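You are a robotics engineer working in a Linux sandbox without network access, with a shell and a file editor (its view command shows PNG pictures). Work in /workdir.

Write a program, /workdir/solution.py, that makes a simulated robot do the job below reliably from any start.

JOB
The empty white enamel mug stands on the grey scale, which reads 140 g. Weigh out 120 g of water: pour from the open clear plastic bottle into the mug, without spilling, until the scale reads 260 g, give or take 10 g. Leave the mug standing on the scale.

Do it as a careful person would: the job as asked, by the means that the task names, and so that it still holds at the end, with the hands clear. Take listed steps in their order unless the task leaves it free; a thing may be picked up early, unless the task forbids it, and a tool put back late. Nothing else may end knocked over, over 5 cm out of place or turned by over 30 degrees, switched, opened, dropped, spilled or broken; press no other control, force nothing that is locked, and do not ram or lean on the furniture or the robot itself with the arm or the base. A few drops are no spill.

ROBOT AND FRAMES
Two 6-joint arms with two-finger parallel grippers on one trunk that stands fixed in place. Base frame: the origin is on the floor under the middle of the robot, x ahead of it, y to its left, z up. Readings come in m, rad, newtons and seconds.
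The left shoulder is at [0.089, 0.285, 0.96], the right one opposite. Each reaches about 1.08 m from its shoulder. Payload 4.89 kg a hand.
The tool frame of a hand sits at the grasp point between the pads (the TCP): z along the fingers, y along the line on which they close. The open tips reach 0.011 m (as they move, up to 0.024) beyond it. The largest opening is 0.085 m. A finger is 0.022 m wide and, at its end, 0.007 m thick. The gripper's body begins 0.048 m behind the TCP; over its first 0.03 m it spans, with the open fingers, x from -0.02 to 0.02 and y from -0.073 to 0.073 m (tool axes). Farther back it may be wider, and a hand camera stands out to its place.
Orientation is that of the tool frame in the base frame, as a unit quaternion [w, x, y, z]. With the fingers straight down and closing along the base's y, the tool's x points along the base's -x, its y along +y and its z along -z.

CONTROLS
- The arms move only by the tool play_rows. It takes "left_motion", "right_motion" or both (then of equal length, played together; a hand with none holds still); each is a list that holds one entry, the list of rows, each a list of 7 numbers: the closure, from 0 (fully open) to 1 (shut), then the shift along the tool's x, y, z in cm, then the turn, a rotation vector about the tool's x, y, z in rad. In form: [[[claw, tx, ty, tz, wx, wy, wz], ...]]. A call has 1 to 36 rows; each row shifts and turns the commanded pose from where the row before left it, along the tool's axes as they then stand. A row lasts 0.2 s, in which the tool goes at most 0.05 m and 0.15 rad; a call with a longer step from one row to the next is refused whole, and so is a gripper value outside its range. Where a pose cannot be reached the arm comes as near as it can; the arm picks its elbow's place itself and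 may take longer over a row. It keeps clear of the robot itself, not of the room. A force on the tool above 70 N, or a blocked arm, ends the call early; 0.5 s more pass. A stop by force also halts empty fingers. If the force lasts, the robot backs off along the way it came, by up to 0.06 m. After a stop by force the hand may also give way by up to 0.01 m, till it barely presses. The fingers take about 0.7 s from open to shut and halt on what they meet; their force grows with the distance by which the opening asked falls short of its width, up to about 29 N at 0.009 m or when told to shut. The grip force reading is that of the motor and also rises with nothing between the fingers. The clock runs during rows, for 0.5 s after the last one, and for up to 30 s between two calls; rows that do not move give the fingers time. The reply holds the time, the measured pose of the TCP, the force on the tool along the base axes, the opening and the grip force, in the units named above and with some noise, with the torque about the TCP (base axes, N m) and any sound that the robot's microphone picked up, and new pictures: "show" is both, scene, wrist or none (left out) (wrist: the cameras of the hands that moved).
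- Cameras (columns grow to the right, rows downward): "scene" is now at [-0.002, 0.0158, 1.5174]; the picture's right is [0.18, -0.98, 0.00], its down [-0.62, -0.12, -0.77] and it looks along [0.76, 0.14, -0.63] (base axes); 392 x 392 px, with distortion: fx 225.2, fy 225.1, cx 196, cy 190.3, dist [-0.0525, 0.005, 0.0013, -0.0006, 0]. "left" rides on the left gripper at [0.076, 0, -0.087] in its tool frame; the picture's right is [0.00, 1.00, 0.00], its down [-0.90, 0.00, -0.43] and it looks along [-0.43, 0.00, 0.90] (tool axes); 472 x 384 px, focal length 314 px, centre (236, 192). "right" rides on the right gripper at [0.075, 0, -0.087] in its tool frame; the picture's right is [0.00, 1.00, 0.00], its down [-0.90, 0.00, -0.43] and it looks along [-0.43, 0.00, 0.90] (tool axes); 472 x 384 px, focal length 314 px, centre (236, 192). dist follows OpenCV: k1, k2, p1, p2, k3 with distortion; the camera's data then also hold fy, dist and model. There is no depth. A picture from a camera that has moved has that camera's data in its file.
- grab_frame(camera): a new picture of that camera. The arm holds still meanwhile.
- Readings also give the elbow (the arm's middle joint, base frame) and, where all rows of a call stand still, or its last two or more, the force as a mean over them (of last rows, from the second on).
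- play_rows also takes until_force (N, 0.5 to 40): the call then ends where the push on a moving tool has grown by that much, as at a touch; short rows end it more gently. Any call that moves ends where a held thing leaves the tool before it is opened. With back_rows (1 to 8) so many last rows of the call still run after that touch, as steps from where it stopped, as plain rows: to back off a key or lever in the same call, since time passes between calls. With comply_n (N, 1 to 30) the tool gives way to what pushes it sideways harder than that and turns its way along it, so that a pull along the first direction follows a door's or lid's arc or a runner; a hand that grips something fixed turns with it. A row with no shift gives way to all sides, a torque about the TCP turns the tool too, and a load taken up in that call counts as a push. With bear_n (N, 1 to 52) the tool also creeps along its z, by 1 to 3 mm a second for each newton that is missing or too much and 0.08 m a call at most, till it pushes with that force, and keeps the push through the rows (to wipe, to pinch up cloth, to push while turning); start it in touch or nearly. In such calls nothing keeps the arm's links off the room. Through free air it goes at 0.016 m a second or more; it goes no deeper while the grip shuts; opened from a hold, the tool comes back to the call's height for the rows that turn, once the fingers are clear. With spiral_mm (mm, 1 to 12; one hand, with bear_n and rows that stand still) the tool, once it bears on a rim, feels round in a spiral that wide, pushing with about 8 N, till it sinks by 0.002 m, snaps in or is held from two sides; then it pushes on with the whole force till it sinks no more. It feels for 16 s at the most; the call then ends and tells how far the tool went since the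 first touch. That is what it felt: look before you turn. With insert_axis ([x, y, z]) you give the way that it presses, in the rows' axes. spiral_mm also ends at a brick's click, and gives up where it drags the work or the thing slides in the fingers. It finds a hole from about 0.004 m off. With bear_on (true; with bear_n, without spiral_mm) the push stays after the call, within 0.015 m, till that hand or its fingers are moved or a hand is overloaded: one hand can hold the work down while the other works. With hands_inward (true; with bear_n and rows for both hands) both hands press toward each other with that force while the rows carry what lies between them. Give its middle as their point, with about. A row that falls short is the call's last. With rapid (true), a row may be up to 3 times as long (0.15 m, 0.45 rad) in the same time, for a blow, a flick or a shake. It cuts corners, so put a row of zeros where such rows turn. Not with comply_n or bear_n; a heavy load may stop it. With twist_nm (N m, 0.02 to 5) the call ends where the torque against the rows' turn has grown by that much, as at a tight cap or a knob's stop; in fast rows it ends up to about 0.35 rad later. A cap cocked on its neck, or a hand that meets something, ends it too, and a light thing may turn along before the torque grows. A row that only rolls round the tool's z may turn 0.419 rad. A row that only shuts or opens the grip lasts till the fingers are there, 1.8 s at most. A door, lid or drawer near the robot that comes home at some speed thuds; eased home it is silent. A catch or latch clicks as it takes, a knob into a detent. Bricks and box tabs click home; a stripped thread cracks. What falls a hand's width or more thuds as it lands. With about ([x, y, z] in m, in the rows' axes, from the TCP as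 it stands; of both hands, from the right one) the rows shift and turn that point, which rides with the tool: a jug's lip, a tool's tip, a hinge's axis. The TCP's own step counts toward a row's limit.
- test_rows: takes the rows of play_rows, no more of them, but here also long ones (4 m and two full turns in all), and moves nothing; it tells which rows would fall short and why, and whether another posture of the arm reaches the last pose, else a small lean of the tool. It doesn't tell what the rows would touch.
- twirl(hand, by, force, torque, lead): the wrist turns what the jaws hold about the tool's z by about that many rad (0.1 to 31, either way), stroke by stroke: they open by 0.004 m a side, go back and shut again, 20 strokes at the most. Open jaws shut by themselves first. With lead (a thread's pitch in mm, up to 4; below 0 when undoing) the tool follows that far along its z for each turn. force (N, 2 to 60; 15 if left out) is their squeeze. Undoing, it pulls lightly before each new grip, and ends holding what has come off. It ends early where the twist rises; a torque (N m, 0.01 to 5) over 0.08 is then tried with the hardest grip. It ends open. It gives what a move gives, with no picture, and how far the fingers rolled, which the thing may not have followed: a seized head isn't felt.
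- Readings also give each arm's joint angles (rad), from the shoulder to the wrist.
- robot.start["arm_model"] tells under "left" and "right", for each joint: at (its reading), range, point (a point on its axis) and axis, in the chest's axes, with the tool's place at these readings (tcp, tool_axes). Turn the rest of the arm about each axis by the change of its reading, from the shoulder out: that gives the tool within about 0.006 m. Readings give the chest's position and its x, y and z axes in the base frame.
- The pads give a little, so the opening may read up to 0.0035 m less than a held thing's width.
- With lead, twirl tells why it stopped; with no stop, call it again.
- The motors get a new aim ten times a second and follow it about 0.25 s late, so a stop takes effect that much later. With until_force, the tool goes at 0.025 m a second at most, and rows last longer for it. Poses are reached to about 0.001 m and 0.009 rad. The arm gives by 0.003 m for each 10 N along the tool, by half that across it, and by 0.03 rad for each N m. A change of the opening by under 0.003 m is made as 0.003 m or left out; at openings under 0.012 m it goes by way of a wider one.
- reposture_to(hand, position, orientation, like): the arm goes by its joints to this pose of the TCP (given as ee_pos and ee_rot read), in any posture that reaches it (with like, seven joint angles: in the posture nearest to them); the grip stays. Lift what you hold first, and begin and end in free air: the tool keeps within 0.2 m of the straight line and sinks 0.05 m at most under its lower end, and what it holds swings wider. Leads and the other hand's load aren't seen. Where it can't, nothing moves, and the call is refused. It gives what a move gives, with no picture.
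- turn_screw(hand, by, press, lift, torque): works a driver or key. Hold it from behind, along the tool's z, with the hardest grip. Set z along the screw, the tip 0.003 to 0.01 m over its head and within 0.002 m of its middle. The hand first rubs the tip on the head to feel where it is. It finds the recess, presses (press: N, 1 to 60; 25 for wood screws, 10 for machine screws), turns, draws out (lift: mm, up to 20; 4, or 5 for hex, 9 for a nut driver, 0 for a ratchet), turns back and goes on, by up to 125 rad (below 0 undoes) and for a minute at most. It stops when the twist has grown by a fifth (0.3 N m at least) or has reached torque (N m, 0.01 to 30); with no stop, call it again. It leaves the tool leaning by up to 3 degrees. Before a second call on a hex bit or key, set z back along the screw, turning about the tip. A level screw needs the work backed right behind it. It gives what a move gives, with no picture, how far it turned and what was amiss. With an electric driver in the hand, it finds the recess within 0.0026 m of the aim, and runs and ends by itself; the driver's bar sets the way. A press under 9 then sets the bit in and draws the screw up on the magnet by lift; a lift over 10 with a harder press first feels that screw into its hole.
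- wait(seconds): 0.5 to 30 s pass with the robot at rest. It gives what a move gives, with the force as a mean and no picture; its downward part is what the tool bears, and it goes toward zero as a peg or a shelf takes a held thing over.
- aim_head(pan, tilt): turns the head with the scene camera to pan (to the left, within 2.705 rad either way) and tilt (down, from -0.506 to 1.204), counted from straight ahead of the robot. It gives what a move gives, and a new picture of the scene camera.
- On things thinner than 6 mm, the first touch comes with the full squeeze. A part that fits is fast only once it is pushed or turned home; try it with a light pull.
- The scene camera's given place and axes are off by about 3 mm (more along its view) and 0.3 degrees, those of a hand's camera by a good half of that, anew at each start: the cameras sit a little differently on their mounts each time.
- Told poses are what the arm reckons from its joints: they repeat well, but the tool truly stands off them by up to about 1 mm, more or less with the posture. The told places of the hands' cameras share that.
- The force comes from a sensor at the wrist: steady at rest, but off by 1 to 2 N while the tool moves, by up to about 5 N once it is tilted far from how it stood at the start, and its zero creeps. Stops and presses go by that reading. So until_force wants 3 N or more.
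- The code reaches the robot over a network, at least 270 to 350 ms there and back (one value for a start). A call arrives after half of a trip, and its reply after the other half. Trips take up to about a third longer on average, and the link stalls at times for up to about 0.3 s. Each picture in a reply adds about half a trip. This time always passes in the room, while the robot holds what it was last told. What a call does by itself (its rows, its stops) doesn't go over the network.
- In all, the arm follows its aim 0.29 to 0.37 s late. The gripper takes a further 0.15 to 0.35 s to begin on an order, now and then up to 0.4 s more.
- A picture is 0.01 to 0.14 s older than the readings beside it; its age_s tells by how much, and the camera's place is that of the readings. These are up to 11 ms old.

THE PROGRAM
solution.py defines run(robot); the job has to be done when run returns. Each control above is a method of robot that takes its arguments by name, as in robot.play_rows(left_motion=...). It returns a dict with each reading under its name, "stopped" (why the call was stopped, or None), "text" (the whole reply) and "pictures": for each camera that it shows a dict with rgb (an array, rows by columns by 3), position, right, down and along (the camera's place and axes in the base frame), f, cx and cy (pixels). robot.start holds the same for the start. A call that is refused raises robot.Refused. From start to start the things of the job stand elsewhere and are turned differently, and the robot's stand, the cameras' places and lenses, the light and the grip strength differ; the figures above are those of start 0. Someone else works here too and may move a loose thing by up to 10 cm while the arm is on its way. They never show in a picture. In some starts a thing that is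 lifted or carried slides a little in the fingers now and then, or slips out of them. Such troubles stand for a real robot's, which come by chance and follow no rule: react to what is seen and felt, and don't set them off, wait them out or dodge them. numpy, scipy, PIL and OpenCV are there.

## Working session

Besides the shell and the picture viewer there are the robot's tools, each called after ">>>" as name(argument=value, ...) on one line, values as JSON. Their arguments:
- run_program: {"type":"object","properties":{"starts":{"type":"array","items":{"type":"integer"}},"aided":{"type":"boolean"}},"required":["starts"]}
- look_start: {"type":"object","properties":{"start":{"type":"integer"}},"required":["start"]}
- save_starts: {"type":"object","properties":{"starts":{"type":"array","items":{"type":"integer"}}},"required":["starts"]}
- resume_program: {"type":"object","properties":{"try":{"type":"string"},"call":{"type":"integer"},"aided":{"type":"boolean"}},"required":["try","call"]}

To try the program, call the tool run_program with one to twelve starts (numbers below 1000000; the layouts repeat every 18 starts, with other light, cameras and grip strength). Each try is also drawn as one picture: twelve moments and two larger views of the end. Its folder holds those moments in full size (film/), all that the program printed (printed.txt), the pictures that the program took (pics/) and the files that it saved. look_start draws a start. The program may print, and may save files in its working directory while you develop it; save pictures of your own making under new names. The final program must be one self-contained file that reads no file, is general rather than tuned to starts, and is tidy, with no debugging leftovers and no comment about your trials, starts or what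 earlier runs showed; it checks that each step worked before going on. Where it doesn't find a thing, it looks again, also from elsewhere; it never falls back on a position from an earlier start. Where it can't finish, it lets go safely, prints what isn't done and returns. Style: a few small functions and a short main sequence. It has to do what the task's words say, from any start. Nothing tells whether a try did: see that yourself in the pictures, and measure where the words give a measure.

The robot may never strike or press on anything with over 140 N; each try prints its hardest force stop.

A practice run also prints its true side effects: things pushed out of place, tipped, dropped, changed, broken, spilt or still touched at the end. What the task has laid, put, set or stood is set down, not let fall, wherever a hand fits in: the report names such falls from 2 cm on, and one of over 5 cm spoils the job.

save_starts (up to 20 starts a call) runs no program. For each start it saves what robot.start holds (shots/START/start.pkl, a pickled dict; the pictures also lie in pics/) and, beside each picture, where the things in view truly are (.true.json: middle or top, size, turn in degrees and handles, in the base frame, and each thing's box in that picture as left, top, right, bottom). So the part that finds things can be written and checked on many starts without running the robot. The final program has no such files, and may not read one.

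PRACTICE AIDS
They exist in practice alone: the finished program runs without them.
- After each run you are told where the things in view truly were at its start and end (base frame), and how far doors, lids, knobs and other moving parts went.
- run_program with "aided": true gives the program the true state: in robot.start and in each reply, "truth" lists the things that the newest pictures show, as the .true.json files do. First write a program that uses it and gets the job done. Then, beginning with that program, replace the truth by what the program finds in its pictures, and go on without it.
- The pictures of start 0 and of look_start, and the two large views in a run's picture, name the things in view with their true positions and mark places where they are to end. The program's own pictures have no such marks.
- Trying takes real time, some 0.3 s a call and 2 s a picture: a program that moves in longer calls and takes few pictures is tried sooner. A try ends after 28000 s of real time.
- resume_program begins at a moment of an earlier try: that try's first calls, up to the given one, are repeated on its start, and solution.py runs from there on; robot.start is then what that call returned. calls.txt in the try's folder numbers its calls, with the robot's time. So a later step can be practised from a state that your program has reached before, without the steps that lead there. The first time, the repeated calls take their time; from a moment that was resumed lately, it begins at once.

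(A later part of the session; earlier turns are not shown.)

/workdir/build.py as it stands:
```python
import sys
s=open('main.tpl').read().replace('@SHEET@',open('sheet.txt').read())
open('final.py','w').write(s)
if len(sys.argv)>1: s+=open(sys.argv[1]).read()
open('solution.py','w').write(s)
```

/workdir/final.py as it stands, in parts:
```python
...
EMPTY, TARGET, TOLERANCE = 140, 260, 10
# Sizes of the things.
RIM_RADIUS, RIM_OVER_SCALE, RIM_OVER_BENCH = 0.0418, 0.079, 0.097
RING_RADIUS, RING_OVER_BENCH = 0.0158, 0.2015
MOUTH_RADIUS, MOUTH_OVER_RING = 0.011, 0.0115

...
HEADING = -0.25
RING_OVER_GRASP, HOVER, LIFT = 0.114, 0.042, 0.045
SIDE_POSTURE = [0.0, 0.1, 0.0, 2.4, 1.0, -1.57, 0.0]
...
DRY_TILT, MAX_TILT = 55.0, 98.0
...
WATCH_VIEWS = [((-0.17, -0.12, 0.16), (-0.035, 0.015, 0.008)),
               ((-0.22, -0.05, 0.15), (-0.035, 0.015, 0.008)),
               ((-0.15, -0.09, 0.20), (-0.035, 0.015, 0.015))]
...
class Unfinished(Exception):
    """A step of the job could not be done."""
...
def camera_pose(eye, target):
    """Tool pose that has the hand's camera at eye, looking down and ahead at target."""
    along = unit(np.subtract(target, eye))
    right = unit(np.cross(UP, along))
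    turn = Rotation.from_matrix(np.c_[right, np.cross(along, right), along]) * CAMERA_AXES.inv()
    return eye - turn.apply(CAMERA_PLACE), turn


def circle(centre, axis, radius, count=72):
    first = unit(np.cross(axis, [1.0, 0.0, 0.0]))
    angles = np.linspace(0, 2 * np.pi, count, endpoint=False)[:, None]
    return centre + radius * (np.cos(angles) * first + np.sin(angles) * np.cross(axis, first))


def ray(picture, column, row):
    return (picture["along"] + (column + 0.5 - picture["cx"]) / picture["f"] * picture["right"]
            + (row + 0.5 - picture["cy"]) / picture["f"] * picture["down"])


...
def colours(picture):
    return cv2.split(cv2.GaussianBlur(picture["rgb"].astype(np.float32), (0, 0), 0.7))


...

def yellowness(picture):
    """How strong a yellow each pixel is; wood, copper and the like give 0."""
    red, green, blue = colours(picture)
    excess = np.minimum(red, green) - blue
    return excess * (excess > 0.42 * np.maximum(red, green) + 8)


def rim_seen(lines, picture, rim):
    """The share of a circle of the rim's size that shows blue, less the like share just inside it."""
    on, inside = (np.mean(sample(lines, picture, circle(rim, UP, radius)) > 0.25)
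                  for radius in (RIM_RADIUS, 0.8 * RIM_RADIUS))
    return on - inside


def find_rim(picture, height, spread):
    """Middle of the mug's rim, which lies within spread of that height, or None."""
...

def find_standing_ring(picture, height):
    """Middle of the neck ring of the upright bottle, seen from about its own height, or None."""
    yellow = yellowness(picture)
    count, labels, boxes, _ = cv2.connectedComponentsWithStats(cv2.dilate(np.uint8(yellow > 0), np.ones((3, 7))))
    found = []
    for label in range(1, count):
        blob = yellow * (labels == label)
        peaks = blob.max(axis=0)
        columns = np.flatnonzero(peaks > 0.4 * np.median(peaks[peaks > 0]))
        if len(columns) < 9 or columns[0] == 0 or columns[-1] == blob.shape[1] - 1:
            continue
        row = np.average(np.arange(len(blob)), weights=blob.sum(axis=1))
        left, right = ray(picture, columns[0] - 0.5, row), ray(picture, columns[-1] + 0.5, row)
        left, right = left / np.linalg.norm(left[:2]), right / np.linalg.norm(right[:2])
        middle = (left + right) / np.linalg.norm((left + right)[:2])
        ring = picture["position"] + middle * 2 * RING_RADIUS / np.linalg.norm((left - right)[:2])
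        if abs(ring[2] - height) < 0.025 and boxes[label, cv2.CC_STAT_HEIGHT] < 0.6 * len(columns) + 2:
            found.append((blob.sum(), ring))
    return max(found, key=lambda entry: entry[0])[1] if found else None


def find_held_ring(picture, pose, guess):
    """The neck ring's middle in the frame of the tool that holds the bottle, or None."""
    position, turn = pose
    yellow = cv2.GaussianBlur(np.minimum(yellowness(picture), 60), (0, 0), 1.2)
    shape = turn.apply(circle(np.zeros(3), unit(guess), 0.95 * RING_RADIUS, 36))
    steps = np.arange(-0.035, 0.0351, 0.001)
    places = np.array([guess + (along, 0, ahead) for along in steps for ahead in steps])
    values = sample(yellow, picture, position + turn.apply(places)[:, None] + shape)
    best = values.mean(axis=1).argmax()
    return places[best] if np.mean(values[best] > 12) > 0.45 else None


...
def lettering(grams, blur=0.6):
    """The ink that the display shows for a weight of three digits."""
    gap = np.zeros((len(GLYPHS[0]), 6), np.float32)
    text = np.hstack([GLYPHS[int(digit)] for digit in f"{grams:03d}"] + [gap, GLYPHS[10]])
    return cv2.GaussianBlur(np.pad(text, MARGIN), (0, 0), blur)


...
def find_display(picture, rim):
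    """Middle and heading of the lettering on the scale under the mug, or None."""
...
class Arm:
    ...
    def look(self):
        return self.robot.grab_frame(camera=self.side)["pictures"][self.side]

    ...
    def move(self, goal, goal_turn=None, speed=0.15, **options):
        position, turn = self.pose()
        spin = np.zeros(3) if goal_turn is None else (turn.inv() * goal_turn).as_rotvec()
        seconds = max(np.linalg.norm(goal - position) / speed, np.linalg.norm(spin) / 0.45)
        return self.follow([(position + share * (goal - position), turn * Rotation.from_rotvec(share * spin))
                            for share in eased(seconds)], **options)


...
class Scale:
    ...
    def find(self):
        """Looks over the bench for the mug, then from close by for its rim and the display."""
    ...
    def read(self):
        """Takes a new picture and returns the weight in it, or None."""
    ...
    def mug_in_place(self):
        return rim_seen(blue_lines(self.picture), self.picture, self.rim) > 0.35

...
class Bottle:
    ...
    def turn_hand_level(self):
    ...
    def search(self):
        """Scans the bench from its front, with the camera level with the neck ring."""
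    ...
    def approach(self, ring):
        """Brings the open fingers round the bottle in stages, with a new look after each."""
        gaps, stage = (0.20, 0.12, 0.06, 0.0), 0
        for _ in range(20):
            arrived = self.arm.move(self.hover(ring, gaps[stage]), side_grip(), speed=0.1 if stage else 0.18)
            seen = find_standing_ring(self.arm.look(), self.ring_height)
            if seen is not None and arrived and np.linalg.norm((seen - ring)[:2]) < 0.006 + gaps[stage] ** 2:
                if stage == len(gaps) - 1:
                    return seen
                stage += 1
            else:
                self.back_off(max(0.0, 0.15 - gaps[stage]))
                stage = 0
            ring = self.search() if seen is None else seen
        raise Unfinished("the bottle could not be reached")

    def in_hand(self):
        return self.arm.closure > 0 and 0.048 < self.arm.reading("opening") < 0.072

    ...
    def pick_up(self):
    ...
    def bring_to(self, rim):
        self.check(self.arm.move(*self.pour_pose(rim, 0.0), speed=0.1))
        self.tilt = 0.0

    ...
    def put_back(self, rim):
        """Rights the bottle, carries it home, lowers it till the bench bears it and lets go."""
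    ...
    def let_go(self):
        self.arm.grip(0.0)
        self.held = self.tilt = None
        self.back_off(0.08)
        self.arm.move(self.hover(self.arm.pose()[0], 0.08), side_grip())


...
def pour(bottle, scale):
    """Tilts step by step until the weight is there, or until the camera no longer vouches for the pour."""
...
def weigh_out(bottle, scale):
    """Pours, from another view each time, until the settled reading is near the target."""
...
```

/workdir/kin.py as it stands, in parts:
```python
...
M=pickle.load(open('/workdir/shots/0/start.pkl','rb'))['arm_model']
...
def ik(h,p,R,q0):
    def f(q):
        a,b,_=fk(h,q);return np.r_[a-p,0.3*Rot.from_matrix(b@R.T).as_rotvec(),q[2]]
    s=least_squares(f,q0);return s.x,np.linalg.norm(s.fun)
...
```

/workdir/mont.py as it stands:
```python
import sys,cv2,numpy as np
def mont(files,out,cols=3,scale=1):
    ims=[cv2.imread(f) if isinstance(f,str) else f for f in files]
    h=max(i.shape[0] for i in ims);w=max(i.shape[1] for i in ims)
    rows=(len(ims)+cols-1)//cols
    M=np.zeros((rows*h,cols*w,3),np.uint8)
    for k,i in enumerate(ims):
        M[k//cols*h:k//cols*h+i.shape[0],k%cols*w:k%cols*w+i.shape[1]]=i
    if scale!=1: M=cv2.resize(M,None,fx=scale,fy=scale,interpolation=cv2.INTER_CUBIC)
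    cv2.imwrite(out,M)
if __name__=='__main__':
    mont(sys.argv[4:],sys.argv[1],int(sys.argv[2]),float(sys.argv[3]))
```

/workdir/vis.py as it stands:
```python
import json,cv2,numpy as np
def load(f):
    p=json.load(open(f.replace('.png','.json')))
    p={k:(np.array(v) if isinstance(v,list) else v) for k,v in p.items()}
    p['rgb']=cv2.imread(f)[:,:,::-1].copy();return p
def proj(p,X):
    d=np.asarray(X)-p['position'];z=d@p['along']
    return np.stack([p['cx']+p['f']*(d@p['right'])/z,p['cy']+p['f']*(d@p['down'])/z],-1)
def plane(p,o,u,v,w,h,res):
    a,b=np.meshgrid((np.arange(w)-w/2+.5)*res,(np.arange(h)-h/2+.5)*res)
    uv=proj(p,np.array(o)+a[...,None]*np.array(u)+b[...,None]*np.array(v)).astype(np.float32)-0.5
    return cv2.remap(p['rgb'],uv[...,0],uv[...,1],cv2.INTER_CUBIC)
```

View /workdir/v/a.png

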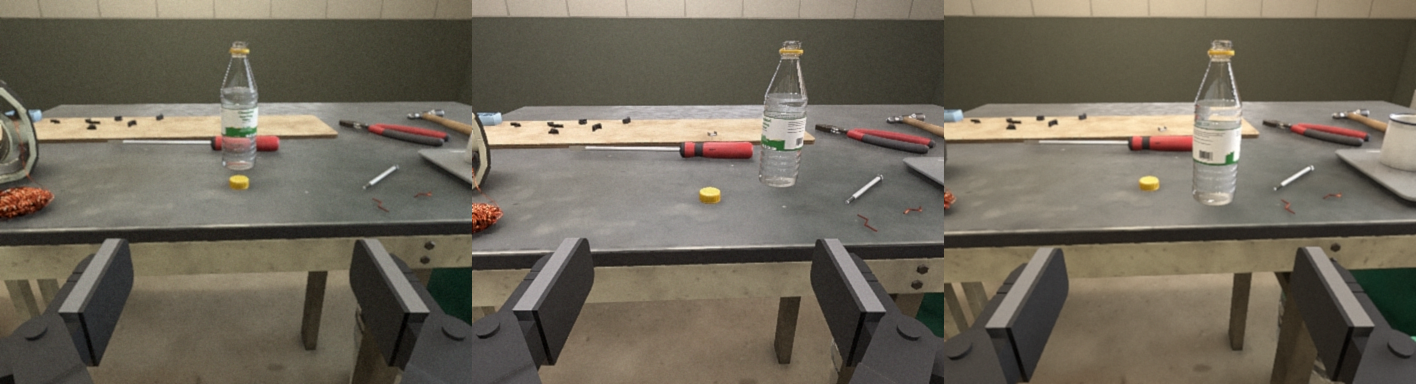

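```bash
cd /workdir; python3 - <<'E'
s=open('main.tpl').read()
a=s.index('def yellowness');b=s.index('def rim_seen')
s=s[:a]+'''def yellowness(picture, pale):
    """How far each pixel is more yellow than a tint of saturation pale."""
    red, green, blue = colours(picture)
    return np.maximum(np.minimum(red, green) - blue - pale * np.maximum(red, green), 0)


'''+s[b:]
a=s.index('def find_standing_ring');b=s.index('def find_held_ring')
s=s[:a]+'''def find_standing_ring(picture, height):
    """Middle of the neck ring of the upright bottle, seen from about its own height, or None."""
    yellow = cv2.morphologyEx(yellowness(picture, 0.15), cv2.MORPH_TOPHAT, np.ones((41, 1)))
    count, labels = cv2.connectedComponents(cv2.dilate(np.uint8(yellow > 18), np.ones((3, 7))))
    found = []
    for label in range(1, count):
        blob = yellow * (labels == label)
        strength = blob.max()
        rows, columns = np.nonzero(blob > 0.42 * strength)
        width = np.ptp(columns) + 1
        if width < 11 or np.ptp(rows) > 0.6 * width or columns.min() == 0 or columns.max() == blob.shape[1] - 1:
            continue
        row = np.average(rows, weights=blob[rows, columns])
        left, right = ray(picture, columns.min() - 0.5, row), ray(picture, columns.max() + 0.5, row)
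        left, right = left / np.linalg.norm(left[:2]), right / np.linalg.norm(right[:2])
        middle = (left + right) / np.linalg.norm((left + right)[:2])
        ring = picture["position"] + middle * 2 * RING_RADIUS / np.linalg.norm((left - right)[:2])
        if abs(ring[2] - height) < 0.025:
            found.append((strength, ring))
    return max(found, key=lambda entry: entry[0])[1] if found else None


'''+s[b:]
s=s.replace("np.minimum(yellowness(picture), 60)","np.minimum(yellowness(picture, 0.33), 40)").replace("values[best] > 12","values[best] > 8")
s=s.replace("0.0418, 0.079, 0.097","0.0432, 0.079, 0.097").replace("0.0158, 0.2015","0.0158, 0.199").replace("0.011, 0.0115","0.011, 0.014").replace("0.114, 0.042, 0.045","0.112, 0.042, 0.045")
open('main.tpl','w').write(s)
E
python3 build.py; python3 t1.py | grep -e rim -e ring
cat > t2.py <<'E'
import glob,pickle,numpy as np,final as S
from scipy.spatial.transform import Rotation
for r in sorted(glob.glob('runs/004_*')):
    L=pickle.load(open(r+'/log.pkl','rb'));out=[]
    for e in L:
        if 'left_ee_pos' in e: st=e
        elif 'right' in e['pictures'] and st['left_opening']<0.07:
            pose=np.array(st['left_ee_pos']),Rotation.from_quat(np.roll(st['left_ee_rot'],-1))
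            h=S.find_held_ring(e['pictures']['right'],pose,np.array([0.112,0,0]))
            out.append(None if h is None else (round(h[0]*1000),round(h[2]*1000)))
    print(r,out)
E
python3 t2.py
cat > wrap.py <<'E'


# ---- development wrapper
import pickle as _pk, time as _tm
_run=run
class _Log:
    def __init__(s,robot): s._r=robot;s.start=robot.start;s.Refused=robot.Refused;s.log=[];s.out=open('trace.txt','w');s.last=robot.start
    def __getattr__(s,n):
        def f(**k):
            r=getattr(s._r,n)(**k)
            s.log.append((n,{a:b for a,b in r.items() if a not in('text','pictures','arm_model')},{c:{a:b for a,b in p.items() if a!='rgb'} for c,p in (r.get('pictures') or {}).items()}))
            if 'clock' in r: s.last=r
            line=f"{len(s.log)} {n} {k.get('camera','')}{'L' if 'left_motion' in k else ''}{'R' if 'right_motion' in k else ''}"
            if 'clock' in r: line+=f" t={r['clock']} L={r['left_ee_pos']} F={r.get('left_mean force',r['left_contact_force'])} op={r['left_opening']}"
            if n=='grab_frame' and r.get('truth'):
                for t in r['truth']:
                    if t['name']=='water bottle':
                        p=np.array(s.last['left_ee_pos']);R=Rotation.from_quat(np.roll(s.last['left_ee_rot'],-1))
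                        line+=f" bottle {t['centre']} yaw {t['yaw']} tilt {t['tilt']} inhand {(R.inv().apply(t['centre']-p)*1000).round().tolist()}"
                    if t['name']=='enamel mug': line+=f" mug {t['centre']}"
            if r.get('stopped'): line+=' STOP '+r['stopped'][:150]
            if 'sound' in r['text'].lower() or 'short' in r['text'].lower(): line+=' TEXT '+' | '.join(l for l in r['text'].split('\n') if 'sound' in l.lower() or 'short' in l.lower())
            s.say(line);return r
        return f
    def say(s,x): s.out.write(x+'\n');s.out.flush()
def run(robot):
    L=_Log(robot);G=globals()
    def spy(n):
        f=G[n]
        def g(*a):
            r=f(*a);L.say(f"      {n}{[round(float(x),1) for x in a] if n=='tilt_step' else ''} -> {np.round(r,4).tolist() if isinstance(r,(np.ndarray,float)) else r}");return r
        G[n]=g
    for n in('find_rim','find_display','find_standing_ring','find_held_ring','read_display','tilt_step'): spy(n)
    try: _run(L)
    finally: _pk.dump(L.log,open('log.pkl','wb'))
E
python3 build.py wrap.py
```

```text
 rim [[1.7, -2.7, 4.3], [1.7, -2.7, 4.3], [2.7, -1.8, 1.7], [0.8, -2.3, 3.3], [2.1, -1.9, 2.5]] 1.6
 ring [[0.5, 0.1, -4.2], [1.0, 0.2, 0.6], [2.1, 0.1, 0.6], None, None, None, None, None]
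 rim [[-1.7, -0.9, -2.2], [-0.4, -1.5, -3.8], [-1.3, -1.2, -2.6], [0.5, -0.6, -2.0], [0.3, -0.9, 0.1], [0.4, 0.5, -0.6], [0.6, 0.3, -1.4], [0.3, 0.1, -1.2]] 2.1
 ring [[-17.8, -2.9, -3.3], [6.2, -3.7, -3.2], [-0.1, -2.9, -3.6], [0.6, -2.5, -3.4], None, None, None, None, [-0.9, -2.2, -2.8]]
 rim [[1.7, -2.3, 1.9], [2.5, -1.6, 0.0], [2.5, -1.9, -0.7], [2.4, -1.3, -0.2], [1.6, -1.7, 0.6], [2.2, -0.3, -0.1], [2.6, -1.1, -0.4], [2.2, -1.2, 0.0]] 2.3
 ring [[1.2, -0.1, -2.4], [0.4, 1.4, -2.0], [0.7, 1.4, -2.3], [0.9, 1.8, -2.9], None, None, None, None, [0.3, 1.9, -2.0]]
 rim [[-1.3, 2.0, 1.9], [1.4, 0.5, -1.2], [-0.4, 1.4, 0.7], [-0.8, 1.8, 1.0], [-1.6, 1.3, 1.0], [-2.5, 0.4, 0.9], [-1.3, 1.5, 0.5], [-1.7, 1.2, 0.7]] 2.3
 ring [[-5.5, 0.6, -3.7], [-1.3, 0.5, -3.8], [-4.6, 0.7, -4.0], [-4.0, 0.5, -4.2], None, None, None, None, [-4.6, 0.9, -3.2]]
runs/004_start16 [None, None, None, None, None, None, None, None, None, None, None, None, None, None, None, None, None, None, None, None, None, None, None, None, None, None, None, None, None]
runs/004_start3 [None, None, None, None, None, None, None, None, None, None, None, None, None, None, None, None, None, None, None, None, None]
runs/004_start8 [None, None, None, None, None, None, None, None, None, None, None, None, None, None, None, None, None, None, None, None, None, None, None, None, None, None, None, None, None, None, None, None, None, None, None]/workdir/final.py:77: RuntimeWarning: invalid value encountered in divide
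  return np.asarray(vector, float) / np.linalg.norm(vector)
```

```bash
cd /workdir; sed -i 's/first = unit(np.cross(axis, \[1.0, 0.0, 0.0\]))/first = unit(np.cross(axis, [0.0, 1.0, 0.0]))/' main.tpl; python3 build.py wrap.py; python3 t2.py
```

```text
runs/004_start16 [None, None, None, None, None, None, None, None, None, None, None, None, None, None, None, None, None, None, None, None, None, None, None, None, None, None, None, None, None]
runs/004_start3 [None, None, None, None, None, None, None, None, None, None, None, None, None, None, None, None, (112, 0), None, None, None, None]
runs/004_start8 [None, None, None, None, None, None, None, None, None, None, None, None, None, None, None, None, None, None, None, None, None, None, None, None, None, None, None, None, None, None, None, None, None, None, None]
```

```bash
cd /workdir; python3 - <<'E'
import glob,cv2,numpy as np
from vis import *
from mont import mont
import final as S
ims=[[],[],[]]
for s,(u,v) in (('003_start0',(247,342)),('004_start3',(222,292)),('004_start16',(222,292)),('004_start8',(222,296))):
    f=sorted(glob.glob(f'runs/{s}/pics/*right.png'))[-4];p=load(f)
    c=lambda a:cv2.resize(a[v-40:v+40,u-40:u+40],None,fx=3.5,fy=3.5,interpolation=cv2.INTER_NEAREST)
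    ims[0].append(c(p['rgb'][:,:,::-1]))
    for k,pale in ((1,0.33),(2,0.2)):
        y=S.yellowness(p,pale);ims[k].append(c(cv2.cvtColor(np.clip(y*5,0,255).astype(np.uint8),cv2.COLOR_GRAY2BGR)))
mont(sum(ims,[]),'v/a.png',4)
E
```

```text
(no output)
```

View /workdir/v/a.png

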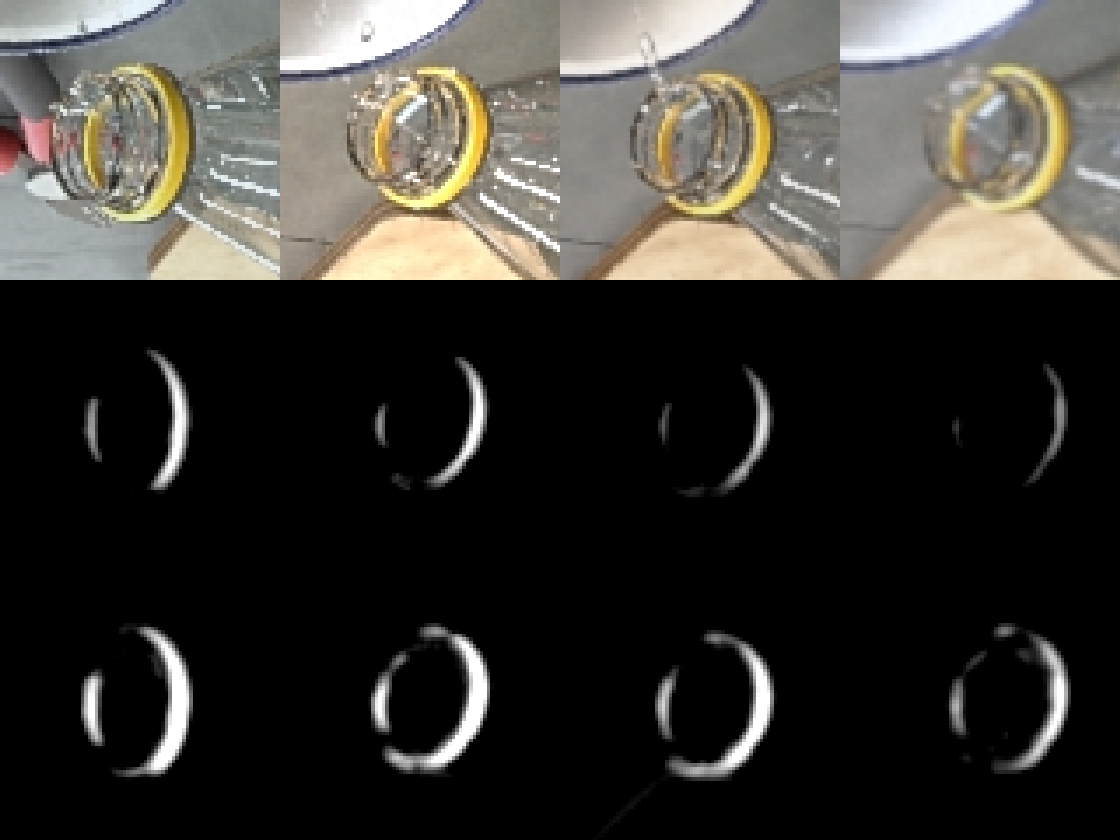

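```bash
cd /workdir; python3 - <<'E'
s=open('main.tpl').read()
a=s.index('def yellowness');b=s.index('def rim_seen')
s=s[:a]+'''def yellow_lines(picture):
    """By how many grey levels each pixel is more yellow than its surroundings; pale tints do not count."""
    red, green, blue = colours(picture)
    yellowness = np.maximum(np.minimum(red, green) - blue - 0.15 * np.maximum(red, green), 0)
    return cv2.morphologyEx(yellowness, cv2.MORPH_TOPHAT, np.ones((31, 31)))


'''+s[b:]
s=s.replace("cv2.morphologyEx(yellowness(picture, 0.15), cv2.MORPH_TOPHAT, np.ones((41, 1)))","yellow_lines(picture)")
s=s.replace("np.minimum(yellowness(picture, 0.33), 40)","np.minimum(yellow_lines(picture), 50)").replace("np.mean(values[best] > 8) > 0.45","np.mean(values[best] > 10) > 0.35")
open('main.tpl','w').write(s)
E
python3 build.py wrap.py; python3 t1.py | grep -e ring; python3 t2.py
```

```text
 ring [[0.5, 0.1, -4.2], [1.0, 0.2, 0.6], [2.1, 0.1, 0.6], None, None, None, None, None]
 ring [[-17.8, -2.9, -3.3], [6.2, -3.7, -3.2], [-0.1, -2.9, -3.6], [0.6, -2.5, -3.4], None, None, None, None, [-0.9, -2.2, -2.8]]
 ring [[1.2, -0.1, -2.4], [0.4, 1.4, -2.0], [0.7, 1.4, -2.3], [0.9, 1.8, -2.9], None, None, None, None, [0.3, 1.9, -2.0]]
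 ring [[-5.5, 0.6, -3.7], [-1.3, 0.5, -3.8], [-4.6, 0.7, -4.0], [-4.0, 0.5, -4.2], None, None, None, None, [-4.6, 0.9, -3.2]]
runs/004_start16 [None, (110, 2), (104, 6), (105, 5), (105, 5), (109, 3), (108, 3), (108, 3), (108, 3), (108, 3), (108, 3), (109, 3), (108, 3), (108, 3), (110, 2), (109, 3), (110, 2), (109, 3), (110, 2), (110, 2), (110, 2), (109, 3), (110, 2), (110, 2), (110, 2), (110, 2), (110, 2), (111, 2), None]
runs/004_start3 [None, (110, 1), (110, 1), (111, 0), (111, 0), (111, 0), (110, 1), (112, 0), (111, 1), (112, 0), (112, 0), (111, 1), (110, 1), (111, 1), (111, 1), (111, 1), (111, 1), (111, 1), (111, 1), (112, 0), None]
runs/004_start8 [None, (117, -6), (113, -3), (112, -3), (111, -2), (111, -2), (106, 1), (105, 1), (99, 5), (96, 7), (94, 8), (94, 8), (95, 7), (97, 6), (97, 6), (97, 6), (99, 5), (101, 4), (99, 5), (102, 3), (103, 3), (103, 3), (104, 2), (104, 2), (105, 2), (106, 1), (106, 1), (105, 2), (106, 1), (106, 1), (106, 1), (106, 1), (106, 1), (116, -5), None]
```

```bash
cd /workdir; python3 - <<'E'
s=open('main.tpl').read()
a=s.index('# Places for the right camera');b=s.index("# The display's type")
s=s[:a]+'''# Places for the right camera while pouring, and what it aims at, from the middle of the rim.
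WATCH_PLACES = [(-0.15, -0.07, 0.22), (-0.20, -0.05, 0.21), (-0.14, -0.11, 0.23)]
WATCH_TARGET = (-0.025, 0.015, 0.005)

'''+s[b:]
s=s.replace('''        for view in range(first, first + len(WATCH_VIEWS)):
            eye, target = WATCH_VIEWS[view % len(WATCH_VIEWS)]
            self.arm.move(*camera_pose(self.rim + eye, self.rim + target))
''','''        for eye in np.roll(WATCH_PLACES, -first, axis=0):
            self.arm.move(*camera_pose(self.rim + eye, self.rim + WATCH_TARGET))
''')
s=s.replace("DRY_TILT, MAX_TILT = 55.0, 98.0","DRY_TILT, MAX_TILT = 60.0, 98.0")
s=s.replace("best = values.mean(axis=1).argmax()","best = np.argmax(values.mean(axis=1) * (1 - 6 * np.linalg.norm(places - guess, axis=1)))")
s=s.replace("np.linalg.norm(held - self.held) > 0.004","np.linalg.norm(held - self.held) > 0.005")
open('main.tpl','w').write(s)
E
python3 build.py wrap.py; python3 t2.py | tail -1
```

```text
runs/004_start8 [None, (117, -6), (111, -2), (112, -3), (111, -2), (111, -2), (109, -1), (110, -2), (109, -1), (101, 4), (101, 4), (99, 5), (97, 6), (99, 5), (100, 4), (100, 4), (101, 4), (102, 3), (101, 4), (102, 3), (104, 2), (103, 3), (104, 2), (104, 2), (105, 2), (106, 1), (106, 1), (106, 1), (106, 1), (106, 1), (106, 1), (106, 1), (106, 1), (113, -3), None]
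```

>>> run_program(starts=[1,2,11,12], aided=true)

```text
start 1: the program crashed; ended at 0 s after 1 calls; force stops 0; side effects: none; picture: runs/005_start1/film.png
truly, at the start (base frame, m): water bottle middle [0.825, 0.303, 0.816], turned 145.0 degrees; enamel mug middle [0.883, -0.23, 0.768], turned -90.0 degrees
truly, at the end (base frame, m): water bottle middle [0.825, 0.303, 0.816], turned 145.0 degrees; enamel mug middle [0.883, -0.23, 0.768], turned -90.0 degrees
Traceback (most recent call last):
  File "solution.py", line 590, in run
    try: _run(L)
         ~~~~^^^
  File "solution.py", line 547, in run
    scale.find()
    ~~~~~~~~~~^^
  File "solution.py", line 343, in find
    self.arm.move(*camera_pose(np.array([x, y, 1.17]), [x + 0.16, y, 0.75]), speed=0.2)
    ~~~~~~~~~~~~~^^^^^^^^^^^^^^^^^^^^^^^^^^^^^^^^^^^^^^^^^^^^^^^^^^^^^^^^^^^^^^^^^^^^^^
  File "solution.py", line 323, in move
    return self.follow([(position + share * (goal - position), turn * Rotation.from_rotvec(share * spin))
           ~~~~~~~~~~~^^^^^^^^^^^^^^^^^^^^^^^^^^^^^^^^^^^^^^^^^^^^^^^^^^^^^^^^^^^^^^^^^^^^^^^^^^^^^^^^^^^
  File "solution.py", line 317, in follow
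    return self.play(rows, **options) and np.linalg.norm(self.pose()[0] - position) < 0.008
           ~~~~~~~~~^^^^^^^^^^^^^^^^^
  File "solution.py", line 300, in play
    self.state = self.robot.play_rows(**motion, show="none", **options)
                 ~~~~~~~~~~~~~~~~~~~~^^^^^^^^^^^^^^^^^^^^^^^^^^^^^^^^^^
  File "solution.py", line 566, in f
    r=getattr(s._r,n)(**k)
Refused: row 4 steps farther than a row can; nothing moved

start 2: the program crashed; ended at 0 s after 1 calls; force stops 0; side effects: none; picture: runs/005_start2/film.png
truly, at the start (base frame, m): water bottle middle [0.974, 0.357, 0.816], turned 177.0 degrees; enamel mug middle [0.933, -0.18, 0.768], turned -90.0 degrees
truly, at the end (base frame, m): water bottle middle [0.974, 0.357, 0.816], turned 177.0 degrees; enamel mug middle [0.933, -0.18, 0.768], turned -90.0 degrees
Traceback (most recent call last):
  File "solution.py", line 590, in run
    try: _run(L)
         ~~~~^^^
  File "solution.py", line 547, in run
    scale.find()
    ~~~~~~~~~~^^
  File "solution.py", line 343, in find
    self.arm.move(*camera_pose(np.array([x, y, 1.17]), [x + 0.16, y, 0.75]), speed=0.2)
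    ~~~~~~~~~~~~~^^^^^^^^^^^^^^^^^^^^^^^^^^^^^^^^^^^^^^^^^^^^^^^^^^^^^^^^^^^^^^^^^^^^^^
  File "solution.py", line 323, in move
    return self.follow([(position + share * (goal - position), turn * Rotation.from_rotvec(share * spin))
           ~~~~~~~~~~~^^^^^^^^^^^^^^^^^^^^^^^^^^^^^^^^^^^^^^^^^^^^^^^^^^^^^^^^^^^^^^^^^^^^^^^^^^^^^^^^^^^
  File "solution.py", line 317, in follow
    return self.play(rows, **options) and np.linalg.norm(self.pose()[0] - position) < 0.008
           ~~~~~~~~~^^^^^^^^^^^^^^^^^
  File "solution.py", line 300, in play
    self.state = self.robot.play_rows(**motion, show="none", **options)
                 ~~~~~~~~~~~~~~~~~~~~^^^^^^^^^^^^^^^^^^^^^^^^^^^^^^^^^^
  File "solution.py", line 566, in f
    r=getattr(s._r,n)(**k)
Refused: row 4 steps farther than a row can; nothing moved

start 11: the program ran to its end; ended at 110 s after 83 calls; force stops 0; side effects: none; picture: runs/005_start11/film.png
truly, at the start (base frame, m): water bottle middle [0.876, 0.322, 0.816], turned -154.0 degrees; enamel mug middle [0.933, -0.23, 0.768], turned -90.0 degrees; scrap scale tare button middle [0.829, -0.27, 0.729], slid to -0.0 (shut 0.0, open 0.002)
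truly, at the end (base frame, m): water bottle middle [0.878, 0.321, 0.816], turned -150.0 degrees; enamel mug middle [0.933, -0.23, 0.768], turned -90.0 degrees; scrap scale tare button middle [0.829, -0.27, 0.729], slid to -0.0 (shut 0.0, open 0.002); copper wire ball middle [0.821, 0.537, 0.728], turned -62.0 degrees; scrap scale middle [0.915, -0.215, 0.719], turned -90.0 degrees; lid middle [0.9, 0.23, 0.716], turned -90.0 degrees; finished copper bundle middle [0.9, -0.41, 0.737], turned -105.0 degrees; copper bin middle [0.92, -0.405, 0.752], turned -90.0 degrees; finished copper bundle middle [0.985, -0.4, 0.737], turned -80.0 degrees; copper lead snip middle [0.851, -0.049, 0.712], turned -70.0 degrees; long bolt middle [0.916, -0.013, 0.714], turned 132.0 degrees; plain winding frame middle [0.9, 0.631, 0.791], turned -53.0 degrees; copper wire middle [0.957, 0.593, 0.771]; copper lead snip middle [0.821, 0.032, 0.712], turned 0.0 degrees; nearly stripped stator middle [0.933, 0.656, 0.791], turned -53.0 degrees; pliers handle middle [1.169, -0.162, 0.721], turned to 0.0 degrees (shut 0.0, open 32.0)
truly, parts that move: scrap scale tare button slides from 0 (shut) to 2 (open) mm: -0 at the start, -0 to -0 on the way, -0 at the end; pliers handle turns from 0 (shut) to 32 (open) degrees: 0 at the start, 0 to 0 on the way, 0 at the end
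reads 263

start 12: the program ran to its end; ended at 114 s after 83 calls; force stops 0; side effects: none; picture: runs/005_start12/film.png
truly, at the start (base frame, m): water bottle middle [1.008, 0.052, 0.816], turned -137.0 degrees; enamel mug middle [0.883, -0.23, 0.768], turned -90.0 degrees; scrap scale tare button middle [0.779, -0.27, 0.729], slid to -0.0 (shut 0.0, open 0.002); finished copper bundle middle [0.85, -0.41, 0.737], turned -105.0 degrees; copper bin middle [0.87, -0.405, 0.752], turned -90.0 degrees; copper lead snip middle [0.771, 0.032, 0.712], turned 0.0 degrees
truly, at the end (base frame, m): water bottle middle [1.008, 0.052, 0.816], turned -138.0 degrees; enamel mug middle [0.883, -0.23, 0.768], turned -90.0 degrees; copper lead snip middle [0.771, 0.032, 0.712], turned 0.0 degrees; long bolt middle [0.866, -0.012, 0.714], turned 132.0 degrees; lid middle [0.85, 0.23, 0.716], turned -90.0 degrees; copper lead snip middle [0.801, -0.049, 0.712], turned -70.0 degrees; scrap scale tare button middle [0.779, -0.27, 0.729], slid to -0.0 (shut 0.0, open 0.002); scrap scale middle [0.865, -0.215, 0.719], turned -90.0 degrees; long flat screwdriver middle [1.046, 0.32, 0.726], turned 85.0 degrees; finished copper bundle middle [0.85, -0.41, 0.737], turned -105.0 degrees; copper bin middle [0.87, -0.405, 0.752], turned -90.0 degrees; finished copper bundle middle [0.935, -0.4, 0.737], turned -80.0 degrees; spring clip middle [1.163, 0.208, 0.726], turned -60.0 degrees; pliers handle middle [1.119, -0.162, 0.721], turned to 0.0 degrees (shut 0.0, open 32.0); plastic bin middle [0.87, -0.575, 0.752], turned -90.0 degrees; combination pliers middle [1.165, -0.172, 0.72], turned -138.0 degrees
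truly, parts that move: scrap scale tare button slides from 0 (shut) to 2 (open) mm: -0 at the start, -0 to -0 on the way, -0 at the end; pliers handle turns from 0 (shut) to 32 (open) degrees: 0 at the start, 0 to 0 on the way, 0 at the end
reads 258
```

```bash
cd /workdir; sed -i 's/, speed=0.2)/)/; s/speed=0.1 if stage else 0.18/speed=0.1 if stage else 0.15/' main.tpl; cat > tr.py <<'E'
import sys,re
# compact trace
for d in sys.argv[1:]:
    L=open(d+'/trace.txt').read().split('\n');print('==',d)
    reads=[re.search(r'-> (\w+)',l).group(1) for l in L if 'read_display' in l]
    print(' reads',' '.join(reads))
    print(' tilts',' '.join(re.search(r'\[([\d.]+)',l).group(1) for l in L if 'tilt_step' in l))
    H=[]
    for l in L:
        if 'find_held' in l:
            v=eval(l.split('->')[1]);H.append('None' if v is None else f'{v[0]*1000:.0f},{v[2]*1000:.0f}')
    print(' held',' '.join(H))
    last=None
    for l in L:
        m=re.search(r'inhand (\[.*?\])',l)
        if m:
            v=eval(m.group(1))
            if max(map(abs,v))<40 and (last is None or max(abs(a-b) for a,b in zip(v,last))>1.5): print('  true',l[:130]);last=v
    print(' open',sorted(set(re.findall(r'op=([\d.]+)','\n'.join(L)))))
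    for l in L:
        if 'standing' in l or 'find_rim' in l: print('  ',l.split('_')[-1].replace(' ->',''),end='')
    print()
    for l in L:
        if 'STOP' in l or 'TEXT' in l or ' wait' in l: print('  ',l[:190])
E
python3 tr.py runs/005_start11 runs/005_start12
```

```text
== runs/005_start11
 reads 140 140 140 140 140 140 140 140 140 140 141 149 160 170 180 190 198 205 214 222 233 241 248 254 259 263 263
 tilts 60.0 63.0 66.0 69.0 72.0 74.4 76.2 77.7 79.0 79.9 80.5 80.9 81.3 81.7 82.1 82.5 83.0 83.5 83.9 84.2 84.3 84.4
 held 108,2 108,2 109,1 108,2 109,1 109,1 110,1 110,1 110,1 110,1 110,1 110,1 110,1 110,1 110,1 110,1 110,1 110,1 110,1 110,1 110,1 110,1
  true 17 grab_frame left bottle [0.876, 0.322, 0.816] yaw -154.0 tilt 0 inhand [-21.0, -1.0, -4.0] mug [0.933, -0.23, 0.768]
  true 22 grab_frame right bottle [0.878, 0.321, 0.861] yaw -154.0 tilt 0 inhand [18.0, -1.0, -1.0] mug [0.933, -0.23, 0.768]
  true 25 grab_frame right bottle [0.964, -0.107, 0.83] yaw -171.0 tilt 60 inhand [16.0, -0.0, -0.0] mug [0.933, -0.23, 0.768]
 open ['0.0584', '0.0592', '0.0848', '0.0853']
   rim [0.9357, -0.2166, 0.8041]   rim [0.9358, -0.2168, 0.8032]   rim [0.9364, -0.2148, 0.8046]   ring [0.876, 0.3197, 0.9125]   ring [0.8868, 0.3169, 0.9117]   ring [0.8812, 0.3187, 0.9114]   ring [0.8795, 0.3192, 0.9111]   ring [0.8777, 0.3201, 0.9108]   rim [0.9367, -0.2148, 0.8041]   ring [0.8794, 0.319, 0.9116]
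   3 play_rows R t=5.7 L=[0.4887, 0.276, 1.0809] F=[0.1, 0.1, -0.1] op=0.0853 TEXT right hand out of reach, approached as far as the arm can: row 5 (row 5: joint 3 at its end (1 is at the shoul
   74 wait  t=96.4 L=[0.8765, 0.3199, 0.8416] F=[-1.85, 6.08, -6.42] op=0.0584
   75 play_rows L t=99.3 L=[0.8772, 0.3202, 0.8015] F=[-1.9, 6.2, -6.2] op=0.0584 STOP stopped in row 6 (left hand): the force on the tool changed by as much as was asked; the commanded pose no
   76 wait  t=100.7 L=[0.8774, 0.3203, 0.8015] F=[-1.83, 6.34, -6.3] op=0.0584
   77 play_rows L t=102.1 L=[0.8775, 0.3202, 0.8015] F=[-2.0, 6.3, -3.5] op=0.0584 STOP stopped in row 2 (left hand): the force on the tool changed by as much as was asked; the commanded pose n
   78 wait  t=103.5 L=[0.8775, 0.3202, 0.8015] F=[-1.8, 6.22, -3.23] op=0.0584
== runs/005_start12
 reads 140 140 140 140 140 140 140 140 140 140 145 155 164 173 183 192 199 207 216 228 237 244 251 255 256 258 258 258
 tilts 60.0 63.0 66.0 69.0 72.0 74.4 76.2 77.7 79.0 79.7 80.1 80.6 81.0 81.5 81.9 82.4 82.8 83.3 83.6 83.8 83.9 83.9 83.9
 held 113,0 114,0 113,0 112,1 113,0 113,0 113,0 112,1 112,1 112,1 112,1 113,1 112,1 112,1 112,1 112,1 112,1 112,1 112,1 112,1 112,1 112,1 112,1
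  true 17 grab_frame left bottle [1.008, 0.052, 0.816] yaw -137.0 tilt 0 inhand [-21.0, -0.0, 5.0] mug [0.883, -0.23, 0.768]
  true 22 grab_frame right bottle [1.008, 0.052, 0.86] yaw -137.0 tilt 0 inhand [17.0, -0.0, 3.0] mug [0.883, -0.23, 0.768]
 open ['0.06', '0.0852']
   rim [0.8805, -0.2167, 0.8064]   rim [0.8809, -0.2165, 0.8064]   rim [0.8815, -0.2176, 0.8056]   ring [1.0114, 0.0477, 0.9125]   ring [1.0017, 0.053, 0.9113]   ring [1.006, 0.0523, 0.9112]   ring [1.0037, 0.0525, 0.911]   ring [1.0053, 0.0526, 0.9107]   rim [0.8813, -0.2175, 0.806]   ring [1.0086, 0.0519, 0.911]
   76 wait  t=101.8 L=[1.0051, 0.052, 0.8436] F=[1.33, -2.05, -3.47] op=0.06
   77 play_rows L t=105.2 L=[1.0063, 0.0526, 0.7995] F=[2.6, -2.3, -0.9] op=0.06 STOP stopped in row 7 (left hand): the force on the tool changed by as much as was asked; the commanded pose now
   78 wait  t=106.6 L=[1.0063, 0.0526, 0.7995] F=[2.86, -2.36, -0.99] op=0.06
```

View /workdir/runs/005_start11/film.png

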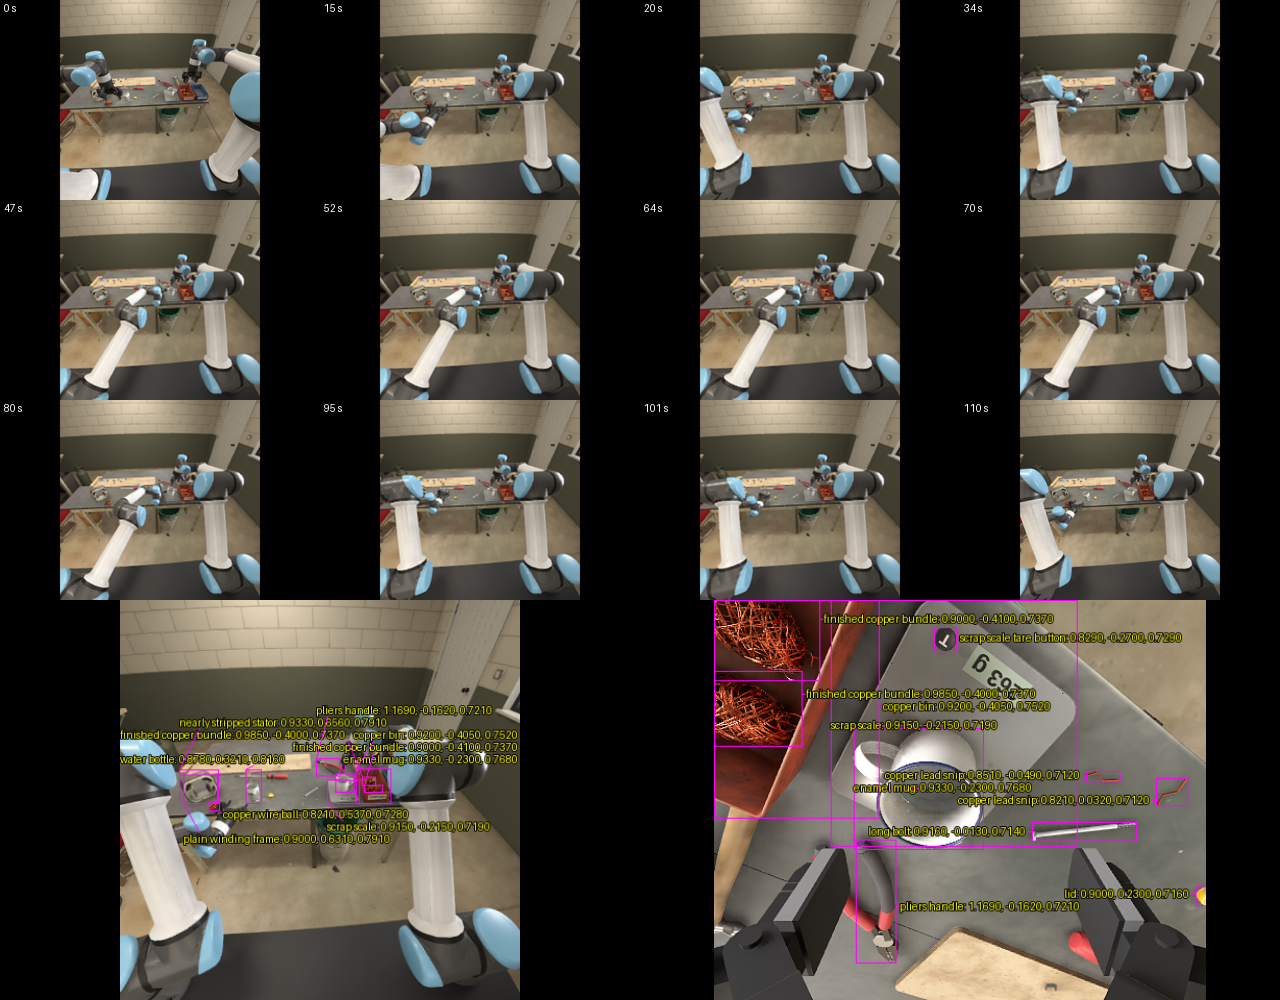

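```bash
cd /workdir; python3 - <<'E'
s=open('main.tpl').read()
a=s.index('    def find(self):');b=s.index('    def read(self):')
s=s[:a]+'''    def find(self):
        """Looks over the bench for the mug, then from close by."""
        for x, y in ((0.70, -0.20), (0.68, -0.40), (0.74, -0.05), (0.55, -0.20)):
            self.arm.move(*camera_pose(np.array([x, y, 1.15]), [x + 0.18, y, 0.75]))
            self.rim = find_rim(self.arm.look(), 0.80, 0.10)
            if self.rim is not None and self.watch():
                return
        raise Unfinished("the mug and the scale's display were not found")

    def watch(self, first=0):
        """Puts the camera where it can both measure the rim and read the display, and tells whether it can."""
        for eye in np.roll(WATCH_PLACES, -first, axis=0):
            self.arm.move(*camera_pose(self.rim + eye, self.rim + WATCH_TARGET))
            picture = self.arm.look()
            rim = find_rim(picture, self.rim[2], 0.025)
            if rim is not None:
                self.rim, self.display = rim, find_display(picture, rim, self.grams)
                if self.display is not None and self.read() is not None:
                    return True
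        return False

'''+s[b:]
a=s.index('    def watch(self, first=0):\n        """Puts the camera where it can both read');b=s.index('# ---------------------------------------------------------------- the bottle, handled')
s=s[:a].rstrip()+'\n\n\n'+s[b:]
s=s.replace("def find_display(picture, rim):","def find_display(picture, rim, expected):").replace("lettering(EMPTY), []","lettering(expected), []")
s=s.replace("return (centre, heading) if score > 0.6 else None","return (centre, heading) if score > 0.55 else None")
a=s.index('def weigh_out')
s=s[:a]+'''def weigh_out(bottle, scale):
    """Pours, if need be again and watched from another place, until the settled reading is near the target."""
    for attempt in range(6):
        if (attempt or scale.read() is None or not scale.mug_in_place()) and not scale.watch(attempt):
            raise Unfinished("the mug and the display can no longer be seen")
        if scale.grams < ENOUGH:
            bottle.bring_to(scale.rim)
            pour(bottle, scale)
        if scale.read() is not None and scale.grams >= ENOUGH:
            return
    raise Unfinished("not enough water came into the mug")


def use_bottle(bottle, scale):
    """Takes the bottle, pours and stands it back; if it slips out, takes it anew."""
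    for _ in range(4):
        try:
            bottle.pick_up()
            try:
                weigh_out(bottle, scale)
            finally:
                if bottle.in_hand():
                    bottle.put_back(scale.rim)
            return
        except Dropped:
            bottle.let_go()
    raise Unfinished("the bottle could not be kept in the hand")


def run(robot):
    scale = Scale(Arm(robot, "right"))
    try:
        scale.find()
        bottle = Bottle(Arm(robot, "left"), scale.rim[2] - RIM_OVER_BENCH)
        bottle.turn_hand_level()
        use_bottle(bottle, scale)
        print("reads", scale.read())
    except Unfinished as problem:
        print("Not done:", problem)
'''
s=s.replace("EMPTY, TARGET, TOLERANCE = 140, 260, 10\n","EMPTY, TARGET, TOLERANCE = 140, 260, 10\nENOUGH = TARGET - TOLERANCE // 2\n")
open('main.tpl','w').write(s)
E
python3 build.py wrap.py; python3 - <<'E'
import sys; sys.path.insert(0,'/workdir')
import numpy as np, final as S
from kin import *
np.set_printoptions(precision=2,suppress=True)
q0=M['right']['at']
for m in ([0.933,-0.115,0.807],[0.933,-0.215,0.807],[0.983,-0.215,0.807],[0.833,-0.215,0.807]):
    for e in S.WATCH_PLACES:
        p,R=S.camera_pose(np.add(m,e),np.add(m,S.WATCH_TARGET));q,err=ik('right',p,R.as_matrix(),q0);print(m,e,q,round(err,4))
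for x,y in ((0.70, -0.20), (0.68, -0.40), (0.74, -0.05), (0.55, -0.20)):
    p,R=S.camera_pose(np.array([x, y, 1.15]), [x + 0.18, y, 0.75]);q,err=ik('right',p,R.as_matrix(),q0);print(x,y,q,round(err,4))
E
```

```text
[0.933, -0.115, 0.807] (-0.15, -0.07, 0.22) [ 0.16  0.82  0.    0.93  1.91  1.5  -0.43] 0.0
[0.933, -0.115, 0.807] (-0.2, -0.05, 0.21) [ 0.18  0.69  0.    1.22  2.2   1.52 -0.17] 0.0
[0.933, -0.115, 0.807] (-0.14, -0.11, 0.23) [ 0.12  0.78  0.    0.98  1.91  1.44 -0.7 ] 0.0
[0.933, -0.215, 0.807] (-0.15, -0.07, 0.22) [ 0.04  0.75 -0.    1.07  1.95  1.48 -0.55] 0.0
[0.933, -0.215, 0.807] (-0.2, -0.05, 0.21) [ 0.04  0.62 -0.    1.34  2.23  1.48 -0.3 ] 0.0
[0.933, -0.215, 0.807] (-0.14, -0.11, 0.23) [-0.01  0.72 -0.    1.08  1.94  1.42 -0.83] 0.0
[0.983, -0.215, 0.807] (-0.15, -0.07, 0.22) [ 0.03  0.89 -0.    0.81  1.84  1.48 -0.56] 0.0
[0.983, -0.215, 0.807] (-0.2, -0.05, 0.21) [ 0.04  0.73 -0.    1.14  2.15  1.48 -0.3 ] 0.0
[0.983, -0.215, 0.807] (-0.14, -0.11, 0.23) [-0.01  0.86  0.    0.83  1.82  1.42 -0.83] 0.0
[0.833, -0.215, 0.807] (-0.15, -0.07, 0.22) [ 0.04  0.51  0.    1.46  2.11  1.48 -0.55] 0.0
[0.833, -0.215, 0.807] (-0.2, -0.05, 0.21) [ 0.05  0.41  0.    1.67  2.36  1.48 -0.29] 0.0
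[0.833, -0.215, 0.807] (-0.14, -0.11, 0.23) [-0.01  0.48  0.    1.47  2.09  1.42 -0.83] 0.0
0.7 -0.2 [ 0.12  0.62 -0.    0.95  1.55  1.57  0.12] 0.0
0.68 -0.4 [-0.16  0.48  0.    1.17  1.63  1.57 -0.16] 0.0
0.74 -0.05 [0.29 1.01 0.   0.25 1.24 1.56 0.29] 0.0
0.55 -0.2 [ 0.15  0.26 -0.    1.48  1.71  1.57  0.15] 0.0
```

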